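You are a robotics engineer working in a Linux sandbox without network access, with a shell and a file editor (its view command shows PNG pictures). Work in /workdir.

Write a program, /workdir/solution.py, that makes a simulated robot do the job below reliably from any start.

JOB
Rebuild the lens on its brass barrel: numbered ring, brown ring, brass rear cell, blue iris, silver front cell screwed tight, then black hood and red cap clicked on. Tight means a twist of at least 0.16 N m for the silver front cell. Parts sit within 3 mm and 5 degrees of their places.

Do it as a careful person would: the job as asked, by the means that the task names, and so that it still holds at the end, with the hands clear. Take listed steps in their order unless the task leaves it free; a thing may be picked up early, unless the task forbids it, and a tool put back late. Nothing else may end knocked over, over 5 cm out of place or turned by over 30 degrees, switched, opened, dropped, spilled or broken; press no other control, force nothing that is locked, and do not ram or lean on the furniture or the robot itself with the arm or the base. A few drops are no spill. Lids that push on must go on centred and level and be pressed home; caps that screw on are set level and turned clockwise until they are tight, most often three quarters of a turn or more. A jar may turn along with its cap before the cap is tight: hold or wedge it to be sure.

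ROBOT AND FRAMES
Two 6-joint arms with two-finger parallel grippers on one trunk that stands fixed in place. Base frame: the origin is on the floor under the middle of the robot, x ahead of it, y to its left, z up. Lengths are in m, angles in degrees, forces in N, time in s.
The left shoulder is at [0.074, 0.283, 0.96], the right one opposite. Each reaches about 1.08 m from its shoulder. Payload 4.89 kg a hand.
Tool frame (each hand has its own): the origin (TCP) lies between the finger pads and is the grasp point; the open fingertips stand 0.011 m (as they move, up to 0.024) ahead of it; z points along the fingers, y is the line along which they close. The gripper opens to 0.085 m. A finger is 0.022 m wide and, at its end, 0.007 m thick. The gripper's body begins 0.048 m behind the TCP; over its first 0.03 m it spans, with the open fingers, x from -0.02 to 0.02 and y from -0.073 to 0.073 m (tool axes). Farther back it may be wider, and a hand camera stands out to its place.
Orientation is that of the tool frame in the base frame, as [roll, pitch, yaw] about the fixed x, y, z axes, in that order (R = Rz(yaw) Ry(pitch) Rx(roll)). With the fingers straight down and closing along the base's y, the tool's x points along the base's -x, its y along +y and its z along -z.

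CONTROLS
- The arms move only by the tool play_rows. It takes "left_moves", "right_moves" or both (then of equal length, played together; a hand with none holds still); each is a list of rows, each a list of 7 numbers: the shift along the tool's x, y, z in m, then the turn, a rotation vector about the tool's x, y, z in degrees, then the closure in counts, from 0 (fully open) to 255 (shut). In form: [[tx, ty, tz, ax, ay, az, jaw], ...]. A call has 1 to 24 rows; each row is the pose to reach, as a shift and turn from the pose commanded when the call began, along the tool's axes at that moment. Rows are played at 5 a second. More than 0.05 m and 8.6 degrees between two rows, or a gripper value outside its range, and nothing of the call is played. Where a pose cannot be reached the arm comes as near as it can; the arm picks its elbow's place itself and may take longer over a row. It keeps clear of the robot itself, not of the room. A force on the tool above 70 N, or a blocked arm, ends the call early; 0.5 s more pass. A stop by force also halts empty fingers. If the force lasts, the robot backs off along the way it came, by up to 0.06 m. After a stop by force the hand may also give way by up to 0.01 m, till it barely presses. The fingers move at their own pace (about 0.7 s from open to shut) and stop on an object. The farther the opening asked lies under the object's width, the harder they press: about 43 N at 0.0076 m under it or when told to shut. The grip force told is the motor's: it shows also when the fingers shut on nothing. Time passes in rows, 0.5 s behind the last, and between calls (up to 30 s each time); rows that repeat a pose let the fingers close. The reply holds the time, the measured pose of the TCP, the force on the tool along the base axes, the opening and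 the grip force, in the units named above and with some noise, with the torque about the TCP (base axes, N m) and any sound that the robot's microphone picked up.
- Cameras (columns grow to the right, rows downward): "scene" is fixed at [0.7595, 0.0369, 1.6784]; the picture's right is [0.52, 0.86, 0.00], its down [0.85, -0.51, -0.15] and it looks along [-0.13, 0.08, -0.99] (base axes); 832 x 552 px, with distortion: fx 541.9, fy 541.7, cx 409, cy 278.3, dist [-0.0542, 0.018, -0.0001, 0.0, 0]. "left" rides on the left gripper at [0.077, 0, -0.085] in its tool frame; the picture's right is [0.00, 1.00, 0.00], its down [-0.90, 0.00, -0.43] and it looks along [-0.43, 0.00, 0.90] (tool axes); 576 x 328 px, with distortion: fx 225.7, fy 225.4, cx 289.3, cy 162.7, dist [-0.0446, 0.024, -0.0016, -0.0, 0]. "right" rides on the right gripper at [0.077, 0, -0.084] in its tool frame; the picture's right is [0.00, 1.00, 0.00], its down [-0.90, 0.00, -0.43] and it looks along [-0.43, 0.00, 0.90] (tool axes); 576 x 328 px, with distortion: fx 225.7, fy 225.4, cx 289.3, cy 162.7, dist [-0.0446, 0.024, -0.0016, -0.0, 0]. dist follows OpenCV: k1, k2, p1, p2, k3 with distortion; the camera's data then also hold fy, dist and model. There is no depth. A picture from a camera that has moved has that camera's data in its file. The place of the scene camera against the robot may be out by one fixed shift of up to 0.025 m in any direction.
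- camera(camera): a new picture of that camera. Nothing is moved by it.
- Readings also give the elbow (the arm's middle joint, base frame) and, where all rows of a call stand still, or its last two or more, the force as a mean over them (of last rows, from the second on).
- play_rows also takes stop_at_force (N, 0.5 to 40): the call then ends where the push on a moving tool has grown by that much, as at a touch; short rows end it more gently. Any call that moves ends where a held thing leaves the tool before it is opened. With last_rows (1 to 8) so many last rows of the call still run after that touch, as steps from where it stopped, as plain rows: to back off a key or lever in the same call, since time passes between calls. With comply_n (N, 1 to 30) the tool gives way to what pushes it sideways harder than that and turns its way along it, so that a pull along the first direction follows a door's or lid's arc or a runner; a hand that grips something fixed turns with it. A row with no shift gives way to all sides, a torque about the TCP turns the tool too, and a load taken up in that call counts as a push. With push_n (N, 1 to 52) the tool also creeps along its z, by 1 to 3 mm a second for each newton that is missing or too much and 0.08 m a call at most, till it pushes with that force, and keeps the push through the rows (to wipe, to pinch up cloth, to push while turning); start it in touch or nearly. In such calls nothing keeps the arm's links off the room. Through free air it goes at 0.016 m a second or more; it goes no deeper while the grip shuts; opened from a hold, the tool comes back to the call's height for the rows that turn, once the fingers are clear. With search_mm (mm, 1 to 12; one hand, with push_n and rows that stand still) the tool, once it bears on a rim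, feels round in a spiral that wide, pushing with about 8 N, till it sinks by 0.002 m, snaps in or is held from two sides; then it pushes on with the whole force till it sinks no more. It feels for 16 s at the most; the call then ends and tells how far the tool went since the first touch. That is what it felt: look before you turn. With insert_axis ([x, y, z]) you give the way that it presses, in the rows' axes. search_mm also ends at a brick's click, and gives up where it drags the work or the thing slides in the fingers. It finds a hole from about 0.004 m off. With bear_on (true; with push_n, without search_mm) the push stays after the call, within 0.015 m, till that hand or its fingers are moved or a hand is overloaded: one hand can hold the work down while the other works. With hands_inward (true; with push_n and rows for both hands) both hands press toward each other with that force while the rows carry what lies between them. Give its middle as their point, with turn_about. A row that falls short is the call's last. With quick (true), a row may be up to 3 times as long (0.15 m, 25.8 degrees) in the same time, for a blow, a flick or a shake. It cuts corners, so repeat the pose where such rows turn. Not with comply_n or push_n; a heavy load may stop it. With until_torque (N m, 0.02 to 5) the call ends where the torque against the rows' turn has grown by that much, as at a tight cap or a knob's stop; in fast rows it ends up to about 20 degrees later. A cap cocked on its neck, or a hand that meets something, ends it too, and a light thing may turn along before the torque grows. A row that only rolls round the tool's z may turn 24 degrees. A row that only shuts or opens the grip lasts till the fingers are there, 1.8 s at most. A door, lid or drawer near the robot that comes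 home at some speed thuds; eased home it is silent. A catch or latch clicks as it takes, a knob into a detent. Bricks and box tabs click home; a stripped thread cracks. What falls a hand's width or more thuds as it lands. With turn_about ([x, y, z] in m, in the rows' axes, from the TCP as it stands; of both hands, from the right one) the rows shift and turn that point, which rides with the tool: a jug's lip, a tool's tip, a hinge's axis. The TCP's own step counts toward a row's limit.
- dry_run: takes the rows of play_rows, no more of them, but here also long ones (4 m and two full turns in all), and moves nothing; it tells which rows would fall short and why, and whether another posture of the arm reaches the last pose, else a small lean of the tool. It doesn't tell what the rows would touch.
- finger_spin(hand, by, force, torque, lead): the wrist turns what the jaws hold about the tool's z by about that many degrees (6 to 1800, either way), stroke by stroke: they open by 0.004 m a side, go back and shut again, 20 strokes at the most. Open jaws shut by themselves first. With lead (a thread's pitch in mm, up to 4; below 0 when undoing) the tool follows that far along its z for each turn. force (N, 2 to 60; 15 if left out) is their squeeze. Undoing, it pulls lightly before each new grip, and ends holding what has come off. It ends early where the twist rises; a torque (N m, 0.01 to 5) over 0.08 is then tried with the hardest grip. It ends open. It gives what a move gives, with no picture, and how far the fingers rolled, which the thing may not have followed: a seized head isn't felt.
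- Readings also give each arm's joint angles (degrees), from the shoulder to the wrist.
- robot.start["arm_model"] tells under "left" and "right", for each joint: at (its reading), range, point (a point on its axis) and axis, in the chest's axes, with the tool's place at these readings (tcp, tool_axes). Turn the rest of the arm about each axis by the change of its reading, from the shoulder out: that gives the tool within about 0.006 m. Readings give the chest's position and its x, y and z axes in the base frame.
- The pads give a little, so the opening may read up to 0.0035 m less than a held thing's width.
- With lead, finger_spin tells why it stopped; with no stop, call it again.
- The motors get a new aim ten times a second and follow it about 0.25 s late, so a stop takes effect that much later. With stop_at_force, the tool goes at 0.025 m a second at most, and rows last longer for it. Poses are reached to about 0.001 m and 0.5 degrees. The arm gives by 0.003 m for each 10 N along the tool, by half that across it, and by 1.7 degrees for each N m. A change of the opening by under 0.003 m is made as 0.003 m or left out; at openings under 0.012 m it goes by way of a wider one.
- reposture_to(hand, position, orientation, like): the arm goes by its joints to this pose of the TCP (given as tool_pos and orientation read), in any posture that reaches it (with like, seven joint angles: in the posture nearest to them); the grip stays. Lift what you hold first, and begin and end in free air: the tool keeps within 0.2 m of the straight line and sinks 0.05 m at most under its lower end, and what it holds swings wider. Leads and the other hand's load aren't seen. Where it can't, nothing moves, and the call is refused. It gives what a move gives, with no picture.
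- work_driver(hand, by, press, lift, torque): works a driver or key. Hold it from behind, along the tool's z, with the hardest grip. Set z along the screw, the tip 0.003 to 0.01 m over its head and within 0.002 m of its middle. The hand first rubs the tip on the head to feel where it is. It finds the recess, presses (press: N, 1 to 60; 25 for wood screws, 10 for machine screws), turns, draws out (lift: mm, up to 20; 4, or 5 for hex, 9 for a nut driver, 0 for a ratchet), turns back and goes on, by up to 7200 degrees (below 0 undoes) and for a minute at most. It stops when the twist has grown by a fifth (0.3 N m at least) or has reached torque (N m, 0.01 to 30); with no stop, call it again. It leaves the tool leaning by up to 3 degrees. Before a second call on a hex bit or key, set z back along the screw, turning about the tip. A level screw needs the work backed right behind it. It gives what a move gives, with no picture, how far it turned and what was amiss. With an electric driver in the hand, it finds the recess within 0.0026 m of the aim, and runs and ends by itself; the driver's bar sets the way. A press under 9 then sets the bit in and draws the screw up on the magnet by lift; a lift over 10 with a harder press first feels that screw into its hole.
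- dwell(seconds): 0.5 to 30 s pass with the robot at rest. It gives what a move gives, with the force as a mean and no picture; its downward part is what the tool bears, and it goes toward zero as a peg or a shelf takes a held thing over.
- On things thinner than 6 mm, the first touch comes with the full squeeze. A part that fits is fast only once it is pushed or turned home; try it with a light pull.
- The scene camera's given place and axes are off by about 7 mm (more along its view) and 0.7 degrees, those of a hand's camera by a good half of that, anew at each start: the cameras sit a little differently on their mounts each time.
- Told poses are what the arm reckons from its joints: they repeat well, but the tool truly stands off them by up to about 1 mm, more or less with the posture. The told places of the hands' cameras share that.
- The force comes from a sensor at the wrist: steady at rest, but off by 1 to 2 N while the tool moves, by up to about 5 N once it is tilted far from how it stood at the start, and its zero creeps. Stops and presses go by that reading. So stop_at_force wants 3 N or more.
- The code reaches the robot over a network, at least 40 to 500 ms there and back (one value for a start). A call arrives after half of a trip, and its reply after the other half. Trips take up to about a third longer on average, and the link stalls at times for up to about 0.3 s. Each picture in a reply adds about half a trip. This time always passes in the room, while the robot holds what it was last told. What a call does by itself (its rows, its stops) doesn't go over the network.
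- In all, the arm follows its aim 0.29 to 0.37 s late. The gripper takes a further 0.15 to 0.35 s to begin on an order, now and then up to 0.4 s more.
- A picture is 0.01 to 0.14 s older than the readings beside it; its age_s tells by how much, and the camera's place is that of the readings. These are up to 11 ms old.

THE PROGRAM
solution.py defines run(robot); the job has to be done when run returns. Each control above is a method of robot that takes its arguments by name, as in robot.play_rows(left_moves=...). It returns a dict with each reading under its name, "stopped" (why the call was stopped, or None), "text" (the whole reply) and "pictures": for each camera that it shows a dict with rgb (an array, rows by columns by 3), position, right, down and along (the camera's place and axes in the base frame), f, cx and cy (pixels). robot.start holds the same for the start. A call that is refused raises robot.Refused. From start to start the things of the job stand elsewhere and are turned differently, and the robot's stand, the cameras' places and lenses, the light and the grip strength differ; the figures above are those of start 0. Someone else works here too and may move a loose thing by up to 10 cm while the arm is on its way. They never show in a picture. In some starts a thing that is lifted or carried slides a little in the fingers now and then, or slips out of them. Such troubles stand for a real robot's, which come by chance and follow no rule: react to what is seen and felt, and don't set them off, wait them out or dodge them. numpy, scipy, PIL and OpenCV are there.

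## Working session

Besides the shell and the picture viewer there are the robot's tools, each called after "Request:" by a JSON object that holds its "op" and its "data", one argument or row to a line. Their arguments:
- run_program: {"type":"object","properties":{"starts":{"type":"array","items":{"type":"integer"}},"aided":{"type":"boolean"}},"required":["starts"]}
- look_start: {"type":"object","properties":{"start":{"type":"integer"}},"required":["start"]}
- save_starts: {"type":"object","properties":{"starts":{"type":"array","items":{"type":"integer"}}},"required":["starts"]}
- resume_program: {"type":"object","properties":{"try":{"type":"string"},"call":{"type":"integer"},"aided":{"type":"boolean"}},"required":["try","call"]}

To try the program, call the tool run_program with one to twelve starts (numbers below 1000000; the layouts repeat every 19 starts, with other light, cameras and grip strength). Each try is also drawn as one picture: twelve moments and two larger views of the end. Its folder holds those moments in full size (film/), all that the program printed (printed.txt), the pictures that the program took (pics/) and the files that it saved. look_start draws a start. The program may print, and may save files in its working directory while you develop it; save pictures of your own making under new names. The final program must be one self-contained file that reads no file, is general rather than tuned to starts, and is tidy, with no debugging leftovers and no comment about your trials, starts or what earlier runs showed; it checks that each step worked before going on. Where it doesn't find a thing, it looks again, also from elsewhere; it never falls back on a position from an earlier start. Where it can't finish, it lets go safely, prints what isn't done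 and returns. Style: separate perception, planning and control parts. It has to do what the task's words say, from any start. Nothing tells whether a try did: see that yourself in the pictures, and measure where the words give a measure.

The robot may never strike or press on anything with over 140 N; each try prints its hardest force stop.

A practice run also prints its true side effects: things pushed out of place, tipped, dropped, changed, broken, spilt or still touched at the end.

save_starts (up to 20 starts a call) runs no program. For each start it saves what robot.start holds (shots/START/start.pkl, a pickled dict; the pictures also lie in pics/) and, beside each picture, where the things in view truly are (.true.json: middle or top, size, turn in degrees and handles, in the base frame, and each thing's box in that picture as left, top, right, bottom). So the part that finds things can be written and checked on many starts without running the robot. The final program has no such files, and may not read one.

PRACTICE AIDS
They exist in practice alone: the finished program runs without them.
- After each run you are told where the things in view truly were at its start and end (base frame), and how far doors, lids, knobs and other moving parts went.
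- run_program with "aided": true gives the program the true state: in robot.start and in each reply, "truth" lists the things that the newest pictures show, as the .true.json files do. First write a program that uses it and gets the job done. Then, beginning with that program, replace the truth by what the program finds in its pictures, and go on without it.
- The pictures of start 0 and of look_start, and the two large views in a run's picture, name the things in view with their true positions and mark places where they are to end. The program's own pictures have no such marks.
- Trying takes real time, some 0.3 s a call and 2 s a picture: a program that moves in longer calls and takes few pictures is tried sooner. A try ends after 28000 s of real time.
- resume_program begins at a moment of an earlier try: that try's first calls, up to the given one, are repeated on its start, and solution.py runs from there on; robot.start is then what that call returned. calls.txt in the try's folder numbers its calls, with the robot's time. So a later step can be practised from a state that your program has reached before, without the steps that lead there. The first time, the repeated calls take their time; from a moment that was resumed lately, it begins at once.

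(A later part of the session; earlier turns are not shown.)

View /tmp/m0.png

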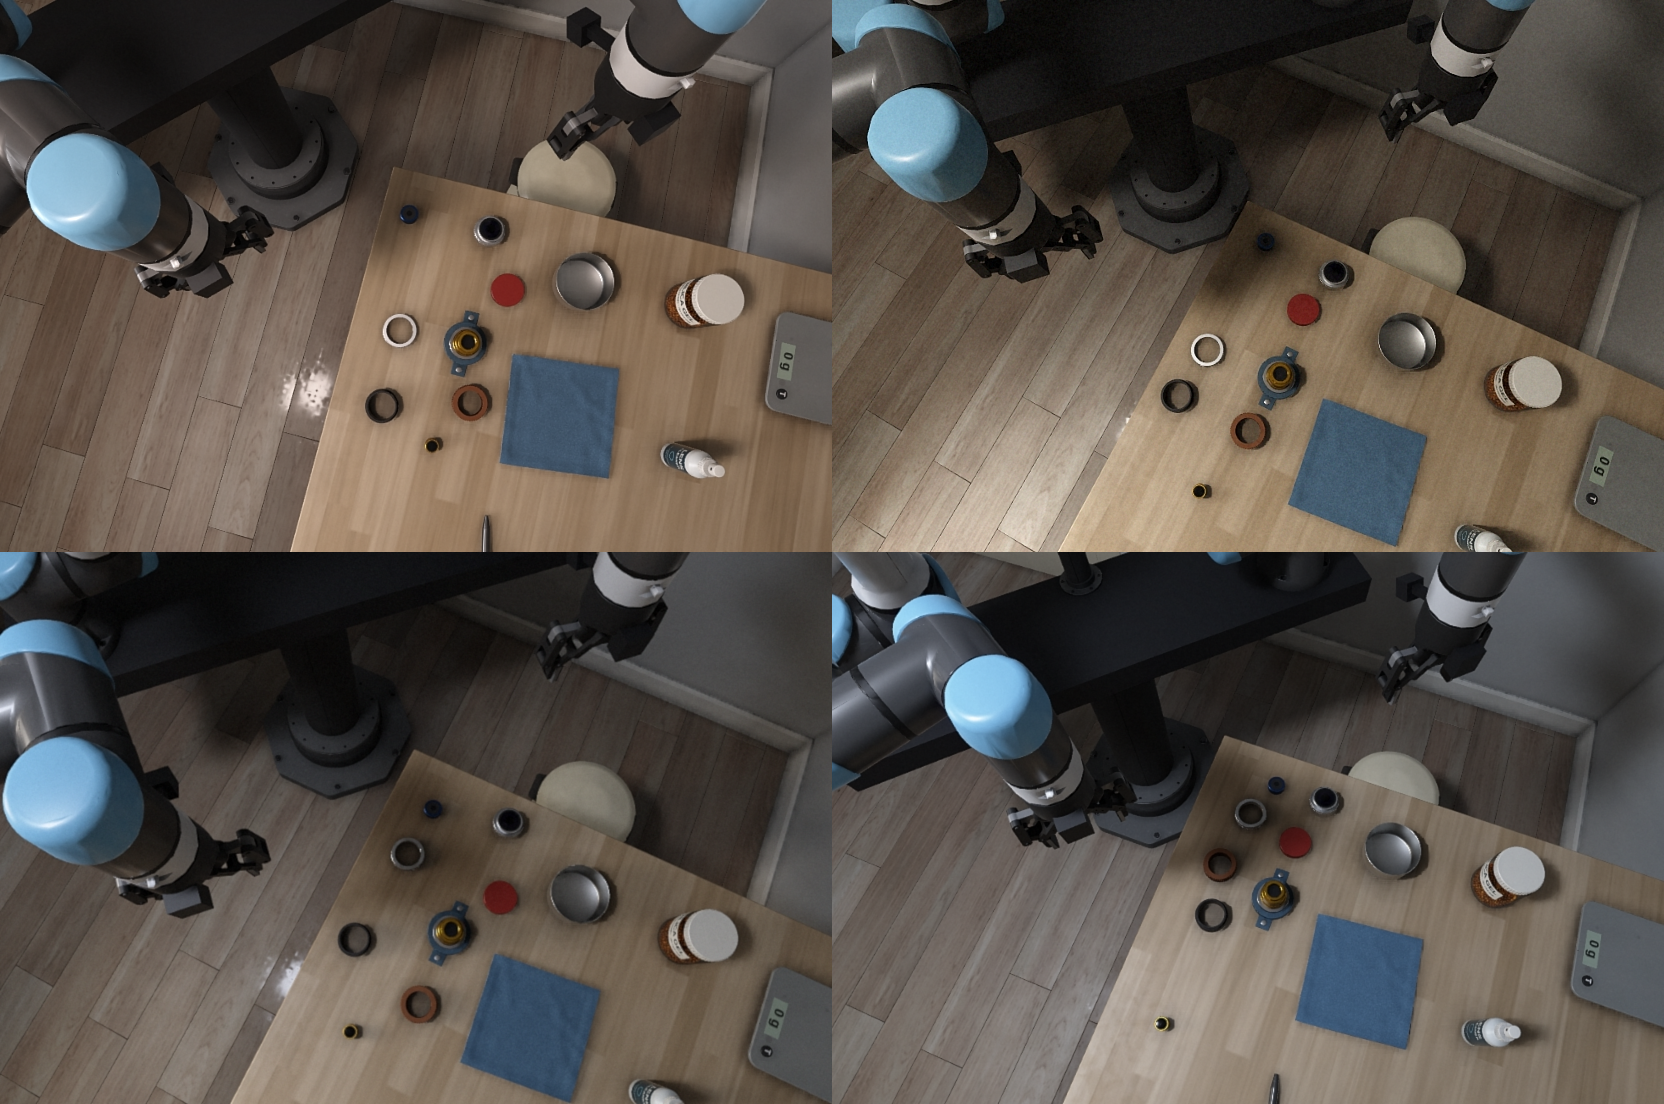

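View /tmp/m2.png

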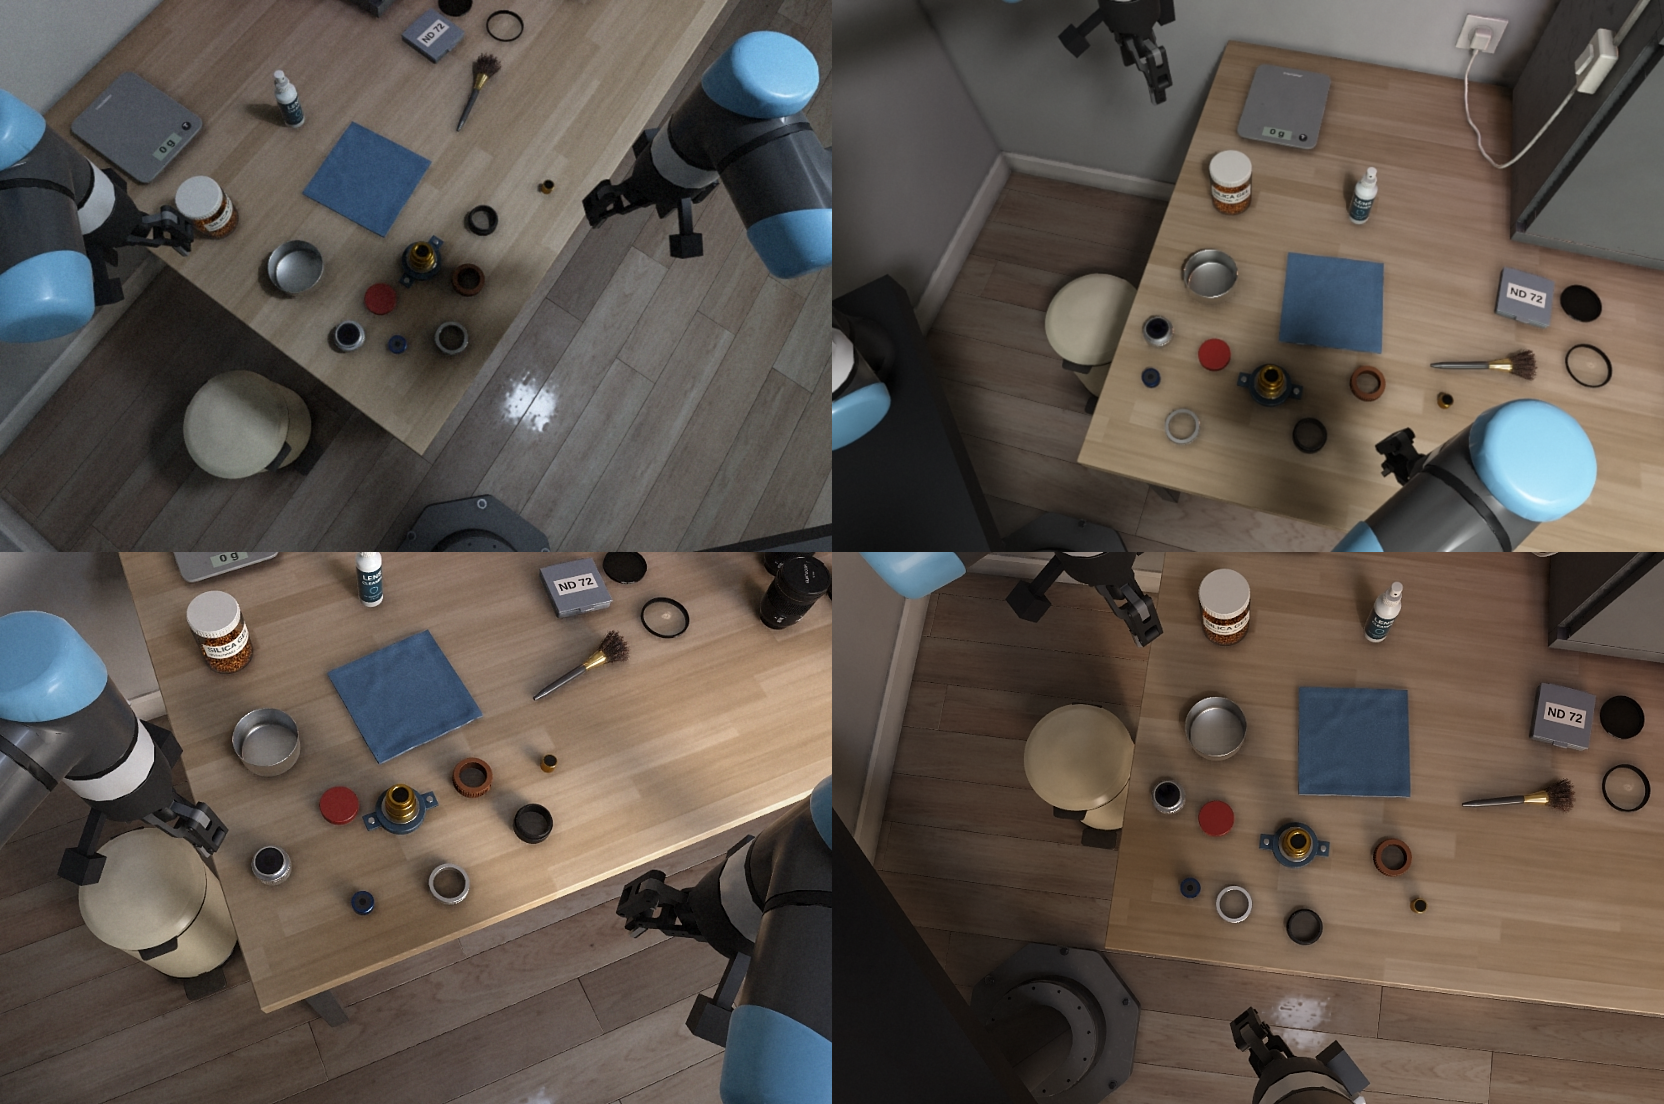

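```bash
mkdir -p /workdir/dev; cd /workdir; cat > dev/base.py <<'EOF'
import numpy as np, pickle, cv2
from scipy.spatial.transform import Rotation as Rot
def pose(r,h):
    return np.array(r[h+'_tool_pos'],float), Rot.from_euler('xyz',r[h+'_orientation'],degrees=True).as_matrix()
def down(yaw=0.,tilt=0.):
    # camera side (tool +x) points along -heading; tilt>0 swings fingertips toward heading
    R=Rot.from_euler('z',yaw,degrees=True).as_matrix()@np.diag([-1.,1,-1])
    return R@Rot.from_euler('y',-tilt,degrees=True).as_matrix()
class X:
    def __init__(s,robot):
        s.robot=robot; s.r=robot.start; s.jaw={'left':0,'right':0}; s.log=[]
    def go(s,h,p,R,step=0.04,astep=8,**kw):
        p=np.array(p,float)
        for it in range(10):
            p0,R0=pose(s.r,h)
            d=R0.T@(p-p0); rv=Rot.from_matrix(R0.T@R).as_rotvec(degrees=True)
            n=int(max(1,np.ceil(np.linalg.norm(d)/step),np.ceil(np.linalg.norm(rv)/astep)))
            rows=[list(d*k/n)+list(rv*k/n)+[s.jaw[h]] for k in range(1,min(n,24)+1)]
            s.r=s.robot.play_rows(**{h+'_moves':[[float(v) for v in r] for r in rows]},**kw)
            if n<=24 or s.r['stopped']: break
        p1,R1=pose(s.r,h)
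        print('go',h,np.round(p,4),'err',np.round((p1-p)*1000,1),np.round(Rot.from_matrix(R.T@R1).as_rotvec(degrees=True),2),s.r['stopped'],s.r[h+'_wrist_force'],s.r['time_s'])
        return s.r
    def snap(s,h,tag=''):
        r=s.robot.camera(camera=h)
        s.log.append(dict(tag=tag,h=h,r={k:v for k,v in r.items()}))
        return r
    def save(s,name='log.pkl'):
        pickle.dump(s.log,open(name,'wb'))
EOF
python3 - <<'EOF'
import pickle,numpy as np,cv2
d=pickle.load(open('shots/0/start.pkl','rb'))
def ray(c,u,v):
    K=np.array([[c['f'],0,c['cx']],[0,c['fy'],c['cy']],[0,0,1]])
    x,y=cv2.undistortPoints(np.array([[[u,v]]],float),K,np.array(c['dist']))[0,0]
    return x*c['right']+y*c['down']+c['along']
c=d['pictures']['scene']; r=ray(c,465,343); print(c['position']+r*(0.76-c['position'][2])/r[2])
r=ray(c,400,330); print(c['position']+r*(0.75-c['position'][2])/r[2])
EOF
cat dev/base.py > solution.py; cat >> solution.py <<'EOF'
def run(robot):
    x=X(robot)
    T={t['name']:np.array(t['centre']) for t in robot.start['truth']} if isinstance(robot.start['truth'],list) else None
    print(robot.start['truth'])
    B=np.array([0.785,0.115,0.78])
    r=x.go('left',B+[0,0,0.15],down(0))
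    print(r['text']); print(r.keys(), r['pictures'].keys())
    r=x.snap('left','b15'); print(r['text']); print(r.keys())
    x.go('left',B+[0,0,0.07],down(0)); x.snap('left','b07')
    x.go('left',B+[0.03,0,0.05],down(0)); x.snap('left','b05')
    x.go('left',B+[0.06,0,0.04],down(0,-20)); x.snap('left','top')
    x.go('left',B+[0,0,0.08],down(0,0))
    x.go('left',B+[-0.02,0,0.06],down(0,30)); x.snap('left','side')
    x.go('left',B+[0,0,0.08],down(0,0))
    x.go('left',B+[0,0,0.06],down(-90,0)); x.snap('left','b06-90')
    for n in ['numbered aperture ring','brown focus ring','blue iris','silver front cell','red slip cap']:
        x.go('left',T[n]+[0,0,0.13],down(0))
        x.go('left',T[n]+[0,0,0.045],down(0)); x.snap('left',n)
        x.go('left',T[n]+[0,0,0.13],down(0))
    x.go('left',[0.6,0.35,1.0],down(0))
    for n in ['short black hood','brass rear cell']:
        x.go('right',T[n]+[-0.01,0,0.13],down(0))
        x.go('right',T[n]+[-0.01,0,0.04],down(0)); x.snap('right',n)
        x.go('right',T[n]+[-0.01,0,0.13],down(0))
    x.save()
EOF
```

```text
[0.7834571  0.13269964 0.76      ]
[0.70763879 0.05016564 0.75      ]
```

Request:
{"op": "run_program", "data": {
  "starts": [0],
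  "aided": true
}}

```text
start 0: the program ran to its end; ended at 52 s after 43 calls; force stops 0; side effects: none; picture: runs/002_start0/film.png
truly, at the start (base frame, m): numbered aperture ring middle [0.711, 0.03, 0.746], turned -18.0 degrees; brown focus ring middle [0.872, 0.069, 0.75], turned -27.0 degrees; brass rear cell middle [0.898, -0.02, 0.749], turned -135.0 degrees; blue iris middle [0.546, 0.147, 0.747], turned -65.0 degrees; silver front cell middle [0.643, 0.249, 0.755], turned -147.0 degrees; short black hood middle [0.802, -0.058, 0.752], turned -38.0 degrees; red slip cap middle [0.745, 0.222, 0.746], turned -57.0 degrees; drying dish middle [0.799, 0.333, 0.761], turned -45.0 degrees; silica gel jar lid middle [0.926, 0.474, 0.84], turned -30.0 degrees; silica gel jar middle [0.926, 0.474, 0.792], turned -30.0 degrees
truly, at the end (base frame, m): numbered aperture ring middle [0.711, 0.03, 0.746], turned -18.0 degrees; brown focus ring middle [0.872, 0.069, 0.75], turned -27.0 degrees; brass rear cell middle [0.898, -0.02, 0.749], turned -135.0 degrees; blue iris middle [0.546, 0.147, 0.747], turned -65.0 degrees; silver front cell middle [0.643, 0.249, 0.755], turned -147.0 degrees; short black hood middle [0.802, -0.058, 0.752], turned -38.0 degrees; red slip cap middle [0.745, 0.222, 0.746], turned -57.0 degrees; lens cloth middle [0.967, 0.186, 0.743], its own corners [[0.841, 0.173, 0.744], [0.979, 0.061, 0.743], [1.092, 0.199, 0.745], [0.953, 0.313, 0.743]], 100% lying open; dust brush middle [1.11, -0.049, 0.756], turned -33.0 degrees; drying dish middle [0.799, 0.333, 0.761], turned -45.0 degrees; silica gel jar lid middle [0.926, 0.474, 0.84], turned -30.0 degrees; lens cleaner pump head middle [1.117, 0.312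, 0.875], slid to -0.0 (shut 0.0, open 0.005); lens cleaner spray middle [1.117, 0.312, 0.801], turned -45.0 degrees; silica gel jar middle [0.926, 0.474, 0.792], turned -30.0 degrees
truly, parts that move: lens cleaner pump head slides from 0 (shut) to 5 (open) mm: -0 at the start, -0 to -0 on the way, -0 at the end
.  -0.2  0.4] [ 0.2 -1.6  0. ] None [0.7, 1.0, 0.0] 6.6
go left [0.785 0.115 0.86 ] err [-0.6  0.2  0.6] [ 0.1 -0.  -0.1] None [0.9, -0.7, -0.3] 8.2
go left [0.765 0.115 0.84 ] err [-0.4  0.2  0.1] [-0.25 -0.1   0.09] None [-0.5, -1.0, 1.6] 9.8
go left [0.785 0.115 0.86 ] err [-0.5 -0.4 -0.4] [ 0.   0.3 -0. ] None [0.0, -0.2, -0.3] 11.6
go left [0.785 0.115 0.84 ] err [0.6 0.8 0.4] [-0.1 -0.2  0.1] None [0.9, 0.1, 0.2] 14.8
go left [0.711 0.03  0.876] err [ 0.3 -0.4  0.2] [-0.1 -0.   0.1] None [0.9, 0.0, -0.3] 18.2
go left [0.711 0.03  0.791] err [-0.4  0.  -0.1] [-0.1  0.1  0.2] None [0.5, -0.5, 0.0] 19.6
go left [0.711 0.03  0.876] err [ 0.1 -0.3  0.1] [-0.1  0.  -0.3] None [0.5, -0.5, -0.1] 21.1
go left [0.872 0.069 0.88 ] err [-0.3  0.1 -0.5] [ 0.1 -0.1  0.2] None [0.2, -1.2, -0.6] 22.9
go left [0.872 0.069 0.795] err [ 0.1  0.  -0.4] [ 0.1 -0.  -0.3] None [0.5, -0.8, 0.0] 24.3
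go left [0.872 0.069 0.88 ] err [ 0.5 -0.1  0.1] [-0.1  0.1  0.2] None [0.6, -0.7, -0.4] 25.8
go left [0.546 0.147 0.877] err [-0.5 -0.7 -0.1] [-0.1 -0.1 -0.1] None [1.5, -0.9, 0.5] 28.6
go left [0.546 0.147 0.792] err [ 0.   0.  -0.1] [ 0.1 -0.1  0.1] None [1.0, -0.6, 0.8] 30.0
go left [0.546 0.147 0.877] err [-0.2  0.1 -0.2] [ 0.1 -0.2  0.2] None [0.3, -0.4, -0.5] 31.5
go left [0.643 0.249 0.885] err [ 0.2  0.9 -0.4] [ 0.   0.4 -0.3] None [-0.4, -0.3, 0.2] 33.1
go left [0.643 0.249 0.8  ] err [ 0.1 -0.2  0.7] [0.1 0.  0.2] None [0.5, 0.1, 0.3] 34.6
go left [0.643 0.249 0.885] err [-0.2 -0.2 -0.3] [-0.1  0.  -0.2] None [0.6, -0.4, -1.2] 36.1
go left [0.745 0.222 0.876] err [-0.1 -0.2 -0.3] [-0.2  0.2 -0.2] None [0.5, -0.4, 0.2] 37.5
go left [0.745 0.222 0.791] err [ 0.2 -0.2 -0.4] [ 0.1 -0.4  0.3] None [1.0, -0.6, -0.1] 38.9
go left [0.745 0.222 0.876] err [0.1 0.3 0. ] [-0.1  0.  -0.2] None [0.4, -0.9, -0.1] 40.4
go left [0.6  0.35 1.  ] err [0.6 0.7 0.6] [0.2 0.  0.2] None [0.5, -0.4, -0.4] 42.4
go right [ 0.792 -0.058  0.882] err [-0.5 -0.7 -0.7] [-0.   0.2 -0. ] None [-0.5, -0.1, -0.1] 44.8
go right [ 0.792 -0.058  0.792] err [ 1.  -0.6  0.3] [ 0. -0. -0.] None [-0.5, -0.2, -0.5] 46.2
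go right [ 0.792 -0.058  0.882] err [-0.5  0.4 -0.2] [ 0. -0. -0.] None [-0.3, -0.2, -0.8] 47.7
go right [ 0.888 -0.02   0.879] err [-7.4 -3.2  0.6] [-0.1 -0.1 -0.1] None [-0.5, -0.4, -0.5] 49.2
go right [ 0.888 -0.02   0.789] err [ 0.3 -0.1  0.4] [-0.1 -0.2 -0. ] None [-0.1, -0.1, -0.2] 50.6
go right [ 0.888 -0.02   0.879] err [ -1.6  -0.4 -30.6] [-0.2 -0.4 -0. ] None [-0.5, -0.2, -0.6] 52.2
```

```bash
cd /workdir/runs/002_start0; ls . pics | head -40; ls pics | wc -l; cut -c1-400 printed.txt | sed -n 1,50p; head -8 calls.txt | cut -c1-300
```

```text
.:
calls.txt
film
film.png
log.pkl
pics
printed.txt
solution.py

pics:
000_left.json
000_left.png
000_right.json
000_right.png
000_scene.json
000_scene.png
002_left.json
002_left.png
004_left.json
004_left.png
007_left.json
007_left.png
009_left.json
009_left.png
012_left.json
012_left.png
016_left.json
016_left.png
020_left.json
020_left.png
025_left.json
025_left.png
030_left.json
030_left.png
034_left.json
034_left.png
039_left.json
039_left.png
045_right.json
045_right.png
32
[{'name': 'numbered aperture ring', 'centre': [0.711, 0.03, 0.746], 'size': [0.056, 0.056, 0.012], 'yaw': -18.0, 'tilt': 0, 'foot_top_z': [0.74, 0.752]}, {'name': 'brown focus ring', 'centre': [0.872, 0.069, 0.75], 'size': [0.056, 0.056, 0.02], 'yaw': -27.0, 'tilt': 0, 'foot_top_z': [0.74, 0.76]}, {'name': 'brass rear cell', 'centre': [0.898, -0.02, 0.749], 'size': [0.022, 0.022, 0.019], 'yaw': -1
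go left [0.785 0.115 0.93 ] err [-0.2 -0.8  0.6] [-0.1  0.1 -0.1] None [0.5, -0.3, -0.4] 2.4
time_s: 2.4
left_tool_pos: [0.7848, 0.1142, 0.9306]
left_orientation: [179.9, -0.1, -179.9]
left_wrist_force: [0.5, -0.3, -0.4]
left_moment: [0.02, 0.06, 0.0]
left_grip_width: 0.0852
left_grasp_force: 0.0
left_joint angles: [13.1, 43.9, 0.0, 59.9, 103.7, 90.1, 13.1]
left_elbow: [0.3462, 0.346, 1.2661]
right_tool_pos: [0.5493, -0.1138, 1.0186]
right_orientation: [-180.0, 0.0, 180.0]
right_wrist_force: [-0.1, -0.2, -0.3]
right_moment: [0.03, -0.01, 0.0]
right_grip_width: 0.0852
right_grasp_force: 0.1
right_joint angles: [18.6, 11.8, 0.0, 95.4, 107.2, 90.0, 18.6]
right_elbow: [0.1399, -0.386, 1.3761]
left joints allow a turn about the tool's z of: [180.0, -160.0]
chest position: [-0.0, -0.0001, 0.96]
chest axes: [[1.0, -0.0001, 0.0], [0.0001, 1.0, 0.0], [0.0, 0.0, 1.0]]
dict_keys(['stopped', 'text', 'time_s', 'left_tool_pos', 'left_orientation', 'left_wrist_force', 'left_moment', 'left_grip_width', 'left_grasp_force', 'left_joint angles', 'left_elbow', 'right_tool_pos', 'right_orientation', 'right_wrist_force', 'right_moment', 'right_grip_width', 'right_grasp_force', 'right_joint angles', 'right_elbow', "left joints allow a turn about the tool's z of", 'chest pos
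taken
dict_keys(['stopped', 'text', 'taken', 'truth', 'pictures'])
go left [0.785 0.115 0.85 ] err [ 0.4  0.4 -0.1] [ 0.  -0.  -0.1] None [0.6, -0.8, 0.9] 3.9
go left [0.815 0.115 0.83 ] err [-0.1 -0.1 -0.4] [-0.   0.1  0.4] None [0.4, -0.5, -0.1] 5.0
go left [0.845 0.115 0.82 ] err [-1.  -0.2  0.4] [ 0.2 -1.6  0. ] None [0.7, 1.0, 0.0] 6.6
go left [0.785 0.115 0.86 ] err [-0.6  0.2  0.6] [ 0.1 -0.  -0.1] None [0.9, -0.7, -0.3] 8.2
go left [0.765 0.115 0.84 ] err [-0.4  0.2  0.1] [-0.25 -0.1   0.09] None [-0.5, -1.0, 1.6] 9.8
go left [0.785 0.115 0.86 ] err [-0.5 -0.4 -0.4] [ 0.   0.3 -0. ] None [0.0, -0.2, -0.3] 11.6
go left [0.785 0.115 0.84 ] err [0.6 0.8 0.4] [-0.1 -0.2  0.1] None [0.9, 0.1, 0.2] 14.8
go left [0.711 0.03  0.876] err [ 0.3 -0.4  0.2] [-0.1 -0.   0.1] None [0.9, 0.0, -0.3] 18.2
go left [0.711 0.03  0.791] err [-0.4  0.  -0.1] [-0.1  0.1  0.2] None [0.5, -0.5, 0.0] 19.6
go left [0.711 0.03  0.876] err [ 0.1 -0.3  0.1] [-0.1  0.  -0.3] None [0.5, -0.5, -0.1] 21.1
go left [0.872 0.069 0.88 ] err [-0.3  0.1 -0.5] [ 0.1 -0.1  0.2] None [0.2, -1.2, -0.6] 22.9
go left [0.872 0.069 0.795] err [ 0.1  0.  -0.4] [ 0.1 -0.  -0.3] None [0.5, -0.8, 0.0] 24.3
go left [0.872 0.069 0.88 ] err [ 0.5 -0.1  0.1] [-0.1  0.1  0.2] None [0.6, -0.7, -0.4] 25.8
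go left [0.546 0.147 0.877] err [-0.5 -0.7 -0.1] [-0.1 -0.1 -0.1] None [1.5, -0.9, 0.5] 28.6
go left [0.546 0.147 0.792] err [ 0.   0.  -0.1] [ 0.1 -0.1  0.1] None [1.0, -0.6, 0.8] 30.0
go left [0.546 0.147 0.877] err [-0.2  0.1 -0.2] [ 0.1 -0.2  0.2] None [0.3, -0.4, -0.5] 31.5
go left [0.643 0.249 0.885] err [ 0.2  0.9 -0.4] [ 0.   0.4 -0.3] None [-0.4, -0.3, 0.2] 33.1
go left [0.643 0.249 0.8  ] err [ 0.1 -0.2  0.7] [0.1 0.  0.2] None [0.5, 0.1, 0.3] 34.6
go left [0.643 0.249 0.885] err [-0.2 -0.2 -0.3] [-0.1  0.  -0.2] None [0.6, -0.4, -1.2] 36.1
go left [0.745 0.222 0.876] err [-0.1 -0.2 -0.3] [-0.2  0.2 -0.2] None [0.5, -0.4, 0.2] 37.5
go left [0.745 0.222 0.791] err [ 0.2 -0.2 -0.4] [ 0.1 -0.4  0.3] None [1.0, -0.6, -0.1] 38.9
go left [0.745 0.222 0.876] err [0.1 0.3 0. ] [-0.1  0.  -0.2] None [0.4, -0.9, -0.1] 40.4
go left [0.6  0.35 1.  ] err [0.6 0.7 0.6] [0.2 0.  0.2] None [0.5, -0.4, -0.4] 42.4
go right [ 0.792 -0.058  0.882] err [-0.5 -0.7 -0.7] [-0.   0.2 -0. ] None [-0.5, -0.1, -0.1] 44.8
go right [ 0.792 -0.058  0.792] err [ 1.  -0.6  0.3] [ 0. -0. -0.] None [-0.5, -0.2, -0.5] 46.2
1 2.4 s play_rows
2 2.5 s camera
3 3.9 s play_rows
4 4.0 s camera
5 5.0 s play_rows
6 5.1 s camera
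7 6.6 s play_rows
8 6.7 s camera
```

```bash
cd /workdir; cat > dev/mont.py <<'EOF'
import cv2,numpy as np
def mont(ims,cols,out):
    h=max(i.shape[0] for i in ims); w=max(i.shape[1] for i in ims)
    rows=(len(ims)+cols-1)//cols
    W=np.zeros((rows*h,cols*w,3),np.uint8)
    for k,i in enumerate(ims): W[(k//cols)*h:(k//cols)*h+i.shape[0],(k%cols)*w:(k%cols)*w+i.shape[1]]=i
    cv2.imwrite(out,W[:,:,::-1])
def lab(im,t):
    im=np.ascontiguousarray(im); cv2.putText(im,str(t),(3,14),0,0.5,(255,255,0),1,cv2.LINE_AA); return im
def up(im,k): return cv2.resize(im,None,fx=k,fy=k,interpolation=cv2.INTER_CUBIC)
def gam(im,g=0.7): return (255*(im/255.)**g).astype(np.uint8)
EOF
python3 - <<'EOF'
import sys; sys.path.insert(0,'dev')
from mont import *
import pickle
L=pickle.load(open('runs/002_start0/log.pkl','rb'))
ims=[lab(e['r']['pictures'][e['h']]['rgb'].copy(),e['tag']) for e in L]
mont(ims[:12],3,'/tmp/a.png')
print(L[0]['r']['taken'])
EOF
```

```text
(no output)
```

View /tmp/a.png

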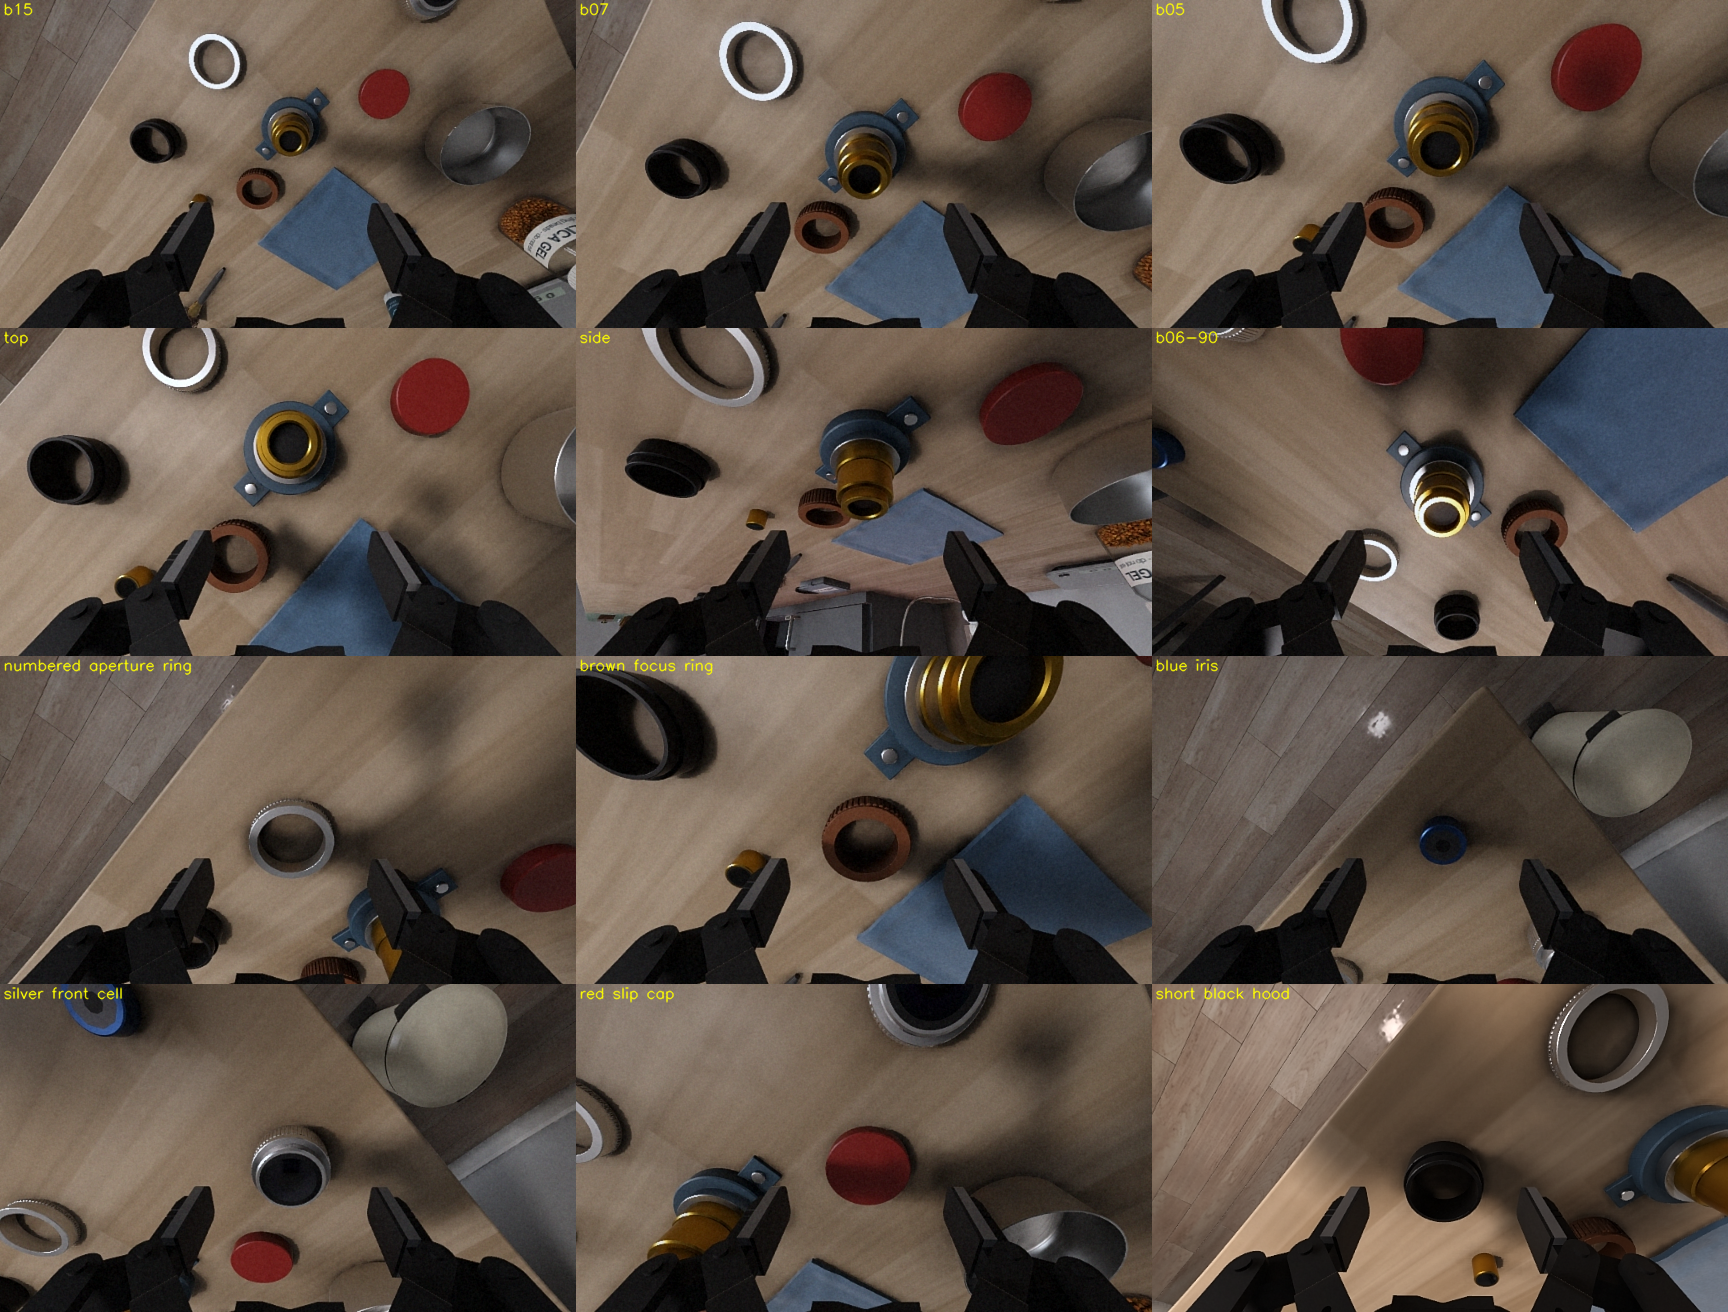

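```bash
cd /workdir; python3 - <<'EOF'
import sys; sys.path.insert(0,'dev')
from mont import *
import pickle
L=pickle.load(open('runs/002_start0/log.pkl','rb'))
ims=[e['r']['pictures'][e['h']]['rgb'] for e in L]
def crop(k,u,v,r=66): return gam(up(ims[k][max(0,v-r):v+r,u-r:u+r],3))
mont([crop(2,292,125),crop(3,290,118),crop(4,290,135),crop(7,420,66),crop(6,291,183),crop(7,291,183),crop(8,291,183),crop(9,291,183),crop(10,291,183),crop(11,291,195),crop(12,291,195),crop(6,120,66+0)],4,'/tmp/a.png')
EOF
```

```text
(no output)
```

View /tmp/a.png

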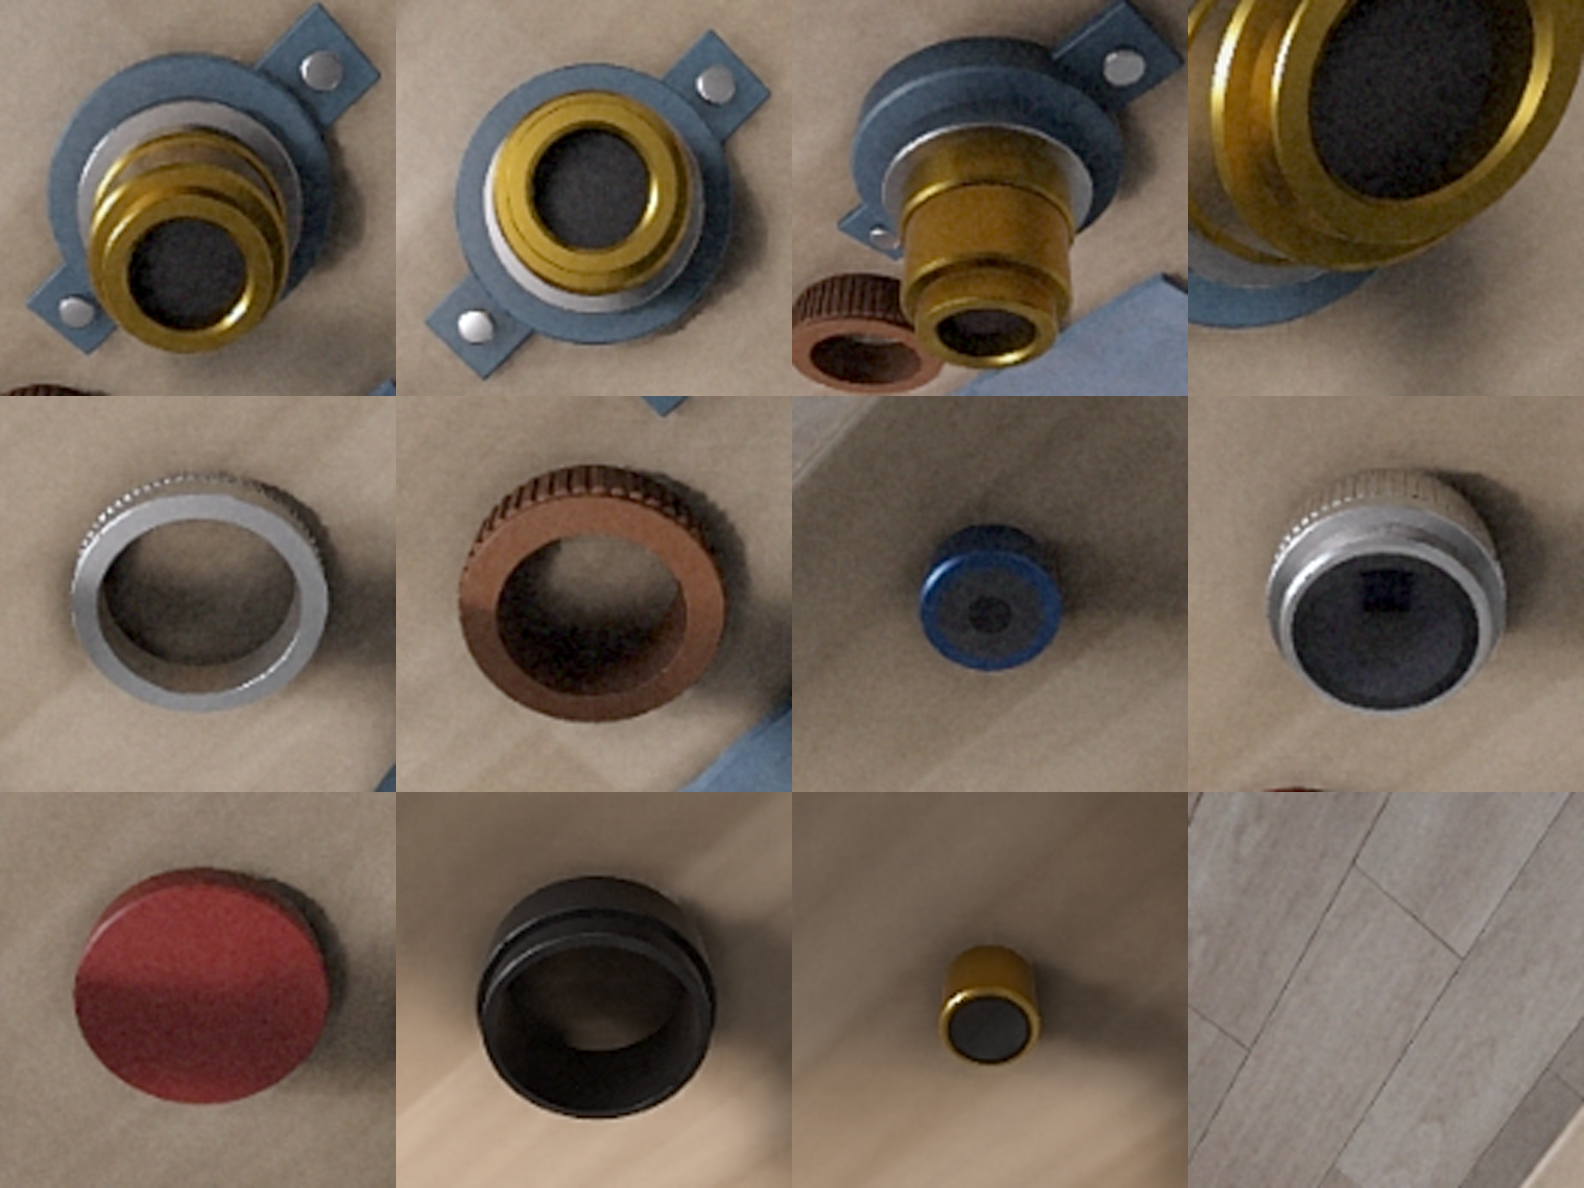

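```bash
cd /workdir; cat dev/base.py > solution.py; cat >> solution.py <<'EOF'
def run(robot):
    x=X(robot)
    T={t['name']:np.array(t['centre']) for t in robot.start['truth']}
    B=np.array([0.785,0.117,0.80])
    h='left'
    x.go(h,B+[0,0,0.12],down(0))
    for k in range(3):
        x.go(h,B+[0,0,0.03],down(0))
        for j in range(3):
            r=robot.dwell(seconds=0.5); x.r=r; print('  dwell',r['left_tool_pos'],r['left_orientation'],r['left_wrist_force'])
    for k in range(4):
        r=robot.play_rows(left_moves=[[0,0,0,0,0,0,0]]); x.r=r; print('  zero',r['left_tool_pos'],r['left_orientation'],r['left_wrist_force'],r['time_s'])
    for k in range(6):
        r=robot.play_rows(left_moves=[[0.0002,0,0,0,0,0,0]]); x.r=r; print('  +0.2',r['left_tool_pos'],r['left_orientation'],r['left_wrist_force'])
    for k in range(4):
        r=robot.play_rows(left_moves=[[0,0,0.002,0,0,0,0]]); x.r=r; print('  +2z',r['left_tool_pos'],r['left_orientation'],r['left_wrist_force'])
    def shot(p,R,tag):
        x.go(h,p,R); x.r=robot.dwell(seconds=0.5); x.snap(h,tag); x.log[-1]['state']={k:v for k,v in x.r.items() if k!='pictures'}
    for yaw in [0,60,120,-60,-120]:
        for dz in [0.02,0.07]:
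            shot(B+[0,0,dz],down(yaw),f'barrel {yaw} {dz}')
    shot(B+[0,0,0.07],down(0),'barrel')
    shot(B+[0.05,0,0.02],down(0),'barrel near')
    shot(B+[0.07,0,0.02],down(0),'barrel near2')
    shot(B+[0.03,0,0.03],down(0,20),'barrel t20')
    shot(B+[0.04,0,0.035],down(0,35),'barrel t35')
    shot(B+[0.0,0,0.04],down(0,35),'barrel t35b')
    x.go(h,B+[0,0,0.07],down(0))
    for n in ['numbered aperture ring','blue iris','silver front cell','red slip cap']:
        x.go(h,T[n]+[0,0,0.11],down(0))
        for d,yaw,t in [((0,0,0.04),0,0),((0.04,0,0.045),0,0),((0,0,0.04),-80,0),((0,0,0.04),80,0)]:
            if n=='red slip cap' and d[0]>0: d=(0.02,0,0.05)
            shot(T[n]+d+[0,0,0.01 if n=='red slip cap' else 0],down(yaw,t),n)
        x.go(h,T[n]+[0,0,0.11],down(0))
    x.go(h,[0.6,0.35,1.0],down(0))
    h='right'
    x.go(h,B+[-0.03,-0.03,0.07],down(0))
    for yaw in [0,70,-70]:
        for dz in [0.03,0.07]:
            shot(B+[0,0,dz],down(yaw),f'barrel {yaw} {dz}')
    for n in ['brown focus ring','short black hood','brass rear cell']:
        x.go(h,T[n]+[-0.03,0,0.11],down(0))
        for d,yaw,t in [((0,0,0.04),0,0),((0.0,0,0.05),30,20),((0,0,0.04),-80,0),((0,0,0.04),80,0)]:
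            shot(T[n]+d,down(yaw,t),n)
        x.go(h,T[n]+[-0.03,0,0.11],down(0))
    x.save()
EOF
```

```text
(no output)
```

Request:
{"op": "run_program", "data": {
  "starts": [0],
  "aided": true
}}

```text
start 0: the program ran to its end; ended at 235 s after 194 calls; force stops 0; side effects: none; picture: runs/003_start0/film.png
truly, at the start (base frame, m): numbered aperture ring middle [0.711, 0.03, 0.746], turned -18.0 degrees; brown focus ring middle [0.872, 0.069, 0.75], turned -27.0 degrees; brass rear cell middle [0.898, -0.02, 0.749], turned -135.0 degrees; blue iris middle [0.546, 0.147, 0.747], turned -65.0 degrees; silver front cell middle [0.643, 0.249, 0.755], turned -147.0 degrees; short black hood middle [0.802, -0.058, 0.752], turned -38.0 degrees; red slip cap middle [0.745, 0.222, 0.746], turned -57.0 degrees; drying dish middle [0.799, 0.333, 0.761], turned -45.0 degrees; silica gel jar lid middle [0.926, 0.474, 0.84], turned -30.0 degrees; silica gel jar middle [0.926, 0.474, 0.792], turned -30.0 degrees
truly, at the end (base frame, m): numbered aperture ring middle [0.759, -0.006, 0.746], turned -17.0 degrees; brown focus ring middle [0.872, 0.069, 0.75], turned -27.0 degrees; brass rear cell middle [0.898, -0.02, 0.749], turned -135.0 degrees; blue iris middle [0.546, 0.147, 0.747], turned -65.0 degrees; silver front cell middle [0.643, 0.249, 0.755], turned -147.0 degrees; short black hood middle [0.802, -0.058, 0.752], turned -38.0 degrees; red slip cap middle [0.745, 0.222, 0.746], turned -57.0 degrees; lens cloth middle [0.967, 0.186, 0.743], its own corners [[0.841, 0.173, 0.744], [0.979, 0.061, 0.743], [1.092, 0.199, 0.745], [0.953, 0.313, 0.743]], 100% lying open; dust brush middle [1.11, -0.049, 0.756], turned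 -33.0 degrees; drying dish middle [0.799, 0.333, 0.761], turned -45.0 degrees; silica gel jar lid middle [0.926, 0.474, 0.84], turned -30.0 degrees; silica gel jar middle [0.926, 0.474, 0.792], turned -30.0 degrees; lens cleaner pump head middle [1.117, 0.312, 0.875], slid to -0.0 (shut 0.0, open 0.005); lens cleaner spray middle [1.117, 0.312, 0.801], turned -45.0 degrees
truly, parts that move: lens cleaner pump head slides from 0 (shut) to 5 (open) mm: -0 at the start, -0 to -0 on the way, -0 at the end; grey filter case lid turns from 0 (shut) to 125 (open) degrees: -0 at the start, -0 to -0 on the way, -0 at the end
1 -0.2  0.1] None [0.5, -0.1, -0.6] 156.4
go right [0.755 0.087 0.87 ] err [-0.5 -0.  -0.4] [ 0.1  0.1 -0. ] None [0.3, -0.4, -0.5] 159.0
go right [0.785 0.117 0.83 ] err [ 0.5 -0.4  1.1] [0.  0.1 0. ] None [-0.1, -0.3, -0.2] 160.2
go right [0.785 0.117 0.87 ] err [-0.1  0.4 -0.2] [-0.1 -0.1 -0. ] None [-0.4, -0.5, -0.2] 162.4
go right [0.785 0.117 0.83 ] err [ 0.   0.1 -0.4] [-0.1 -0.1  0.1] None [0.0, -0.3, -0.1] 166.2
go right [0.785 0.117 0.87 ] err [0.  0.3 0.1] [ 0.3 -0.  -0.3] None [-0.4, -0.2, -0.4] 168.6
go right [0.785 0.117 0.83 ] err [-0.1 -0.1  0.3] [-0.   0.2  0.1] None [-0.1, -0.2, -0.1] 174.2
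go right [0.785 0.117 0.87 ] err [-0.3  0.  -0. ] [-0.1  0.2  0. ] None [0.0, -0.1, -0.3] 176.5
go right [0.842 0.069 0.86 ] err [-13.9   9.1   1.9] [-0.16 -0.33 15.8 ] None [-0.3, 0.1, -0.3] 180.1
go right [0.872 0.069 0.79 ] err [-40.4   7.6  63.8] [-0.25 -0.43 13.9 ] None [-0.6, -0.5, -0.4] 181.1
go right [0.872 0.069 0.8  ] err [-0.3  0.   0.7] [ 0.07 -0.   -0.09] None [-0.4, 0.5, 0.4] 184.5
go right [0.872 0.069 0.79 ] err [-1.4 -1.1  2.3] [ -5.87  -3.72 -31.27] None [-0.2, 0.0, -0.3] 188.7
go right [0.872 0.069 0.79 ] err [-2.5 -1.3  1.4] [ 2.13 -5.17 75.88] None [0.2, 0.0, -0.1] 192.3
go right [0.842 0.069 0.86 ] err [ 12.1  -1.8 -34.4] [-1.05 -2.68 -2.32] None [-0.1, 0.4, -0.4] 194.7
go right [ 0.772 -0.058  0.862] err [-0.4 -0.1  0.7] [ 0.1 -0.1  0.2] None [-0.2, -0.4, 0.0] 196.5
go right [ 0.802 -0.058  0.792] err [-0.3  0.8 -0.3] [0.3 0.1 0.2] None [-0.2, -0.4, -0.2] 197.7
go right [ 0.802 -0.058  0.802] err [-0.1 -0.1  0.1] [-0.13  0.2  -0.09] None [-0.2, 0.8, -0.4] 200.9
go right [ 0.802 -0.058  0.792] err [0.1 0.2 0. ] [-0.1  0.2 -0.2] None [-0.4, 0.0, -0.4] 205.7
go right [ 0.802 -0.058  0.792] err [0. 0. 0.] [ 0.1 -0.1  0. ] None [0.0, -0.4, -0.5] 211.7
go right [ 0.772 -0.058  0.862] err [ 0.  -0.3 -0.7] [-0.   0.1 -0. ] None [0.1, 0.0, -0.9] 215.7
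go right [ 0.868 -0.02   0.859] err [-0.6  0.7 -0.1] [ 0.1  0.2 -0.1] None [0.0, 0.2, -0.6] 217.1
go right [ 0.898 -0.02   0.789] err [-4.1 -1.1  9.7] [ 0.2 -0.5 -0.1] None [-0.4, 0.1, -0.4] 218.3
go right [ 0.898 -0.02   0.799] err [ 0.2  0.  -0.2] [ 0.1  0.  -0. ] None [-0.7, 0.5, -0.1] 221.3
go right [ 0.898 -0.02   0.789] err [-1.7 -0.6 -0.3] [-0.9  -0.07 -3.3 ] None [0.0, 0.4, -0.2] 226.4
go right [ 0.898 -0.02   0.789] err [-2.3 -1.2 -0.1] [ 0.18 -0.58 35.2 ] None [-0.1, -0.1, -0.1] 231.7
go right [ 0.868 -0.02   0.859] err [-0.7  0.4 -0.5] [ 0.1  0.1 -0. ] None [0.2, 0.2, -0.6] 234.9
```

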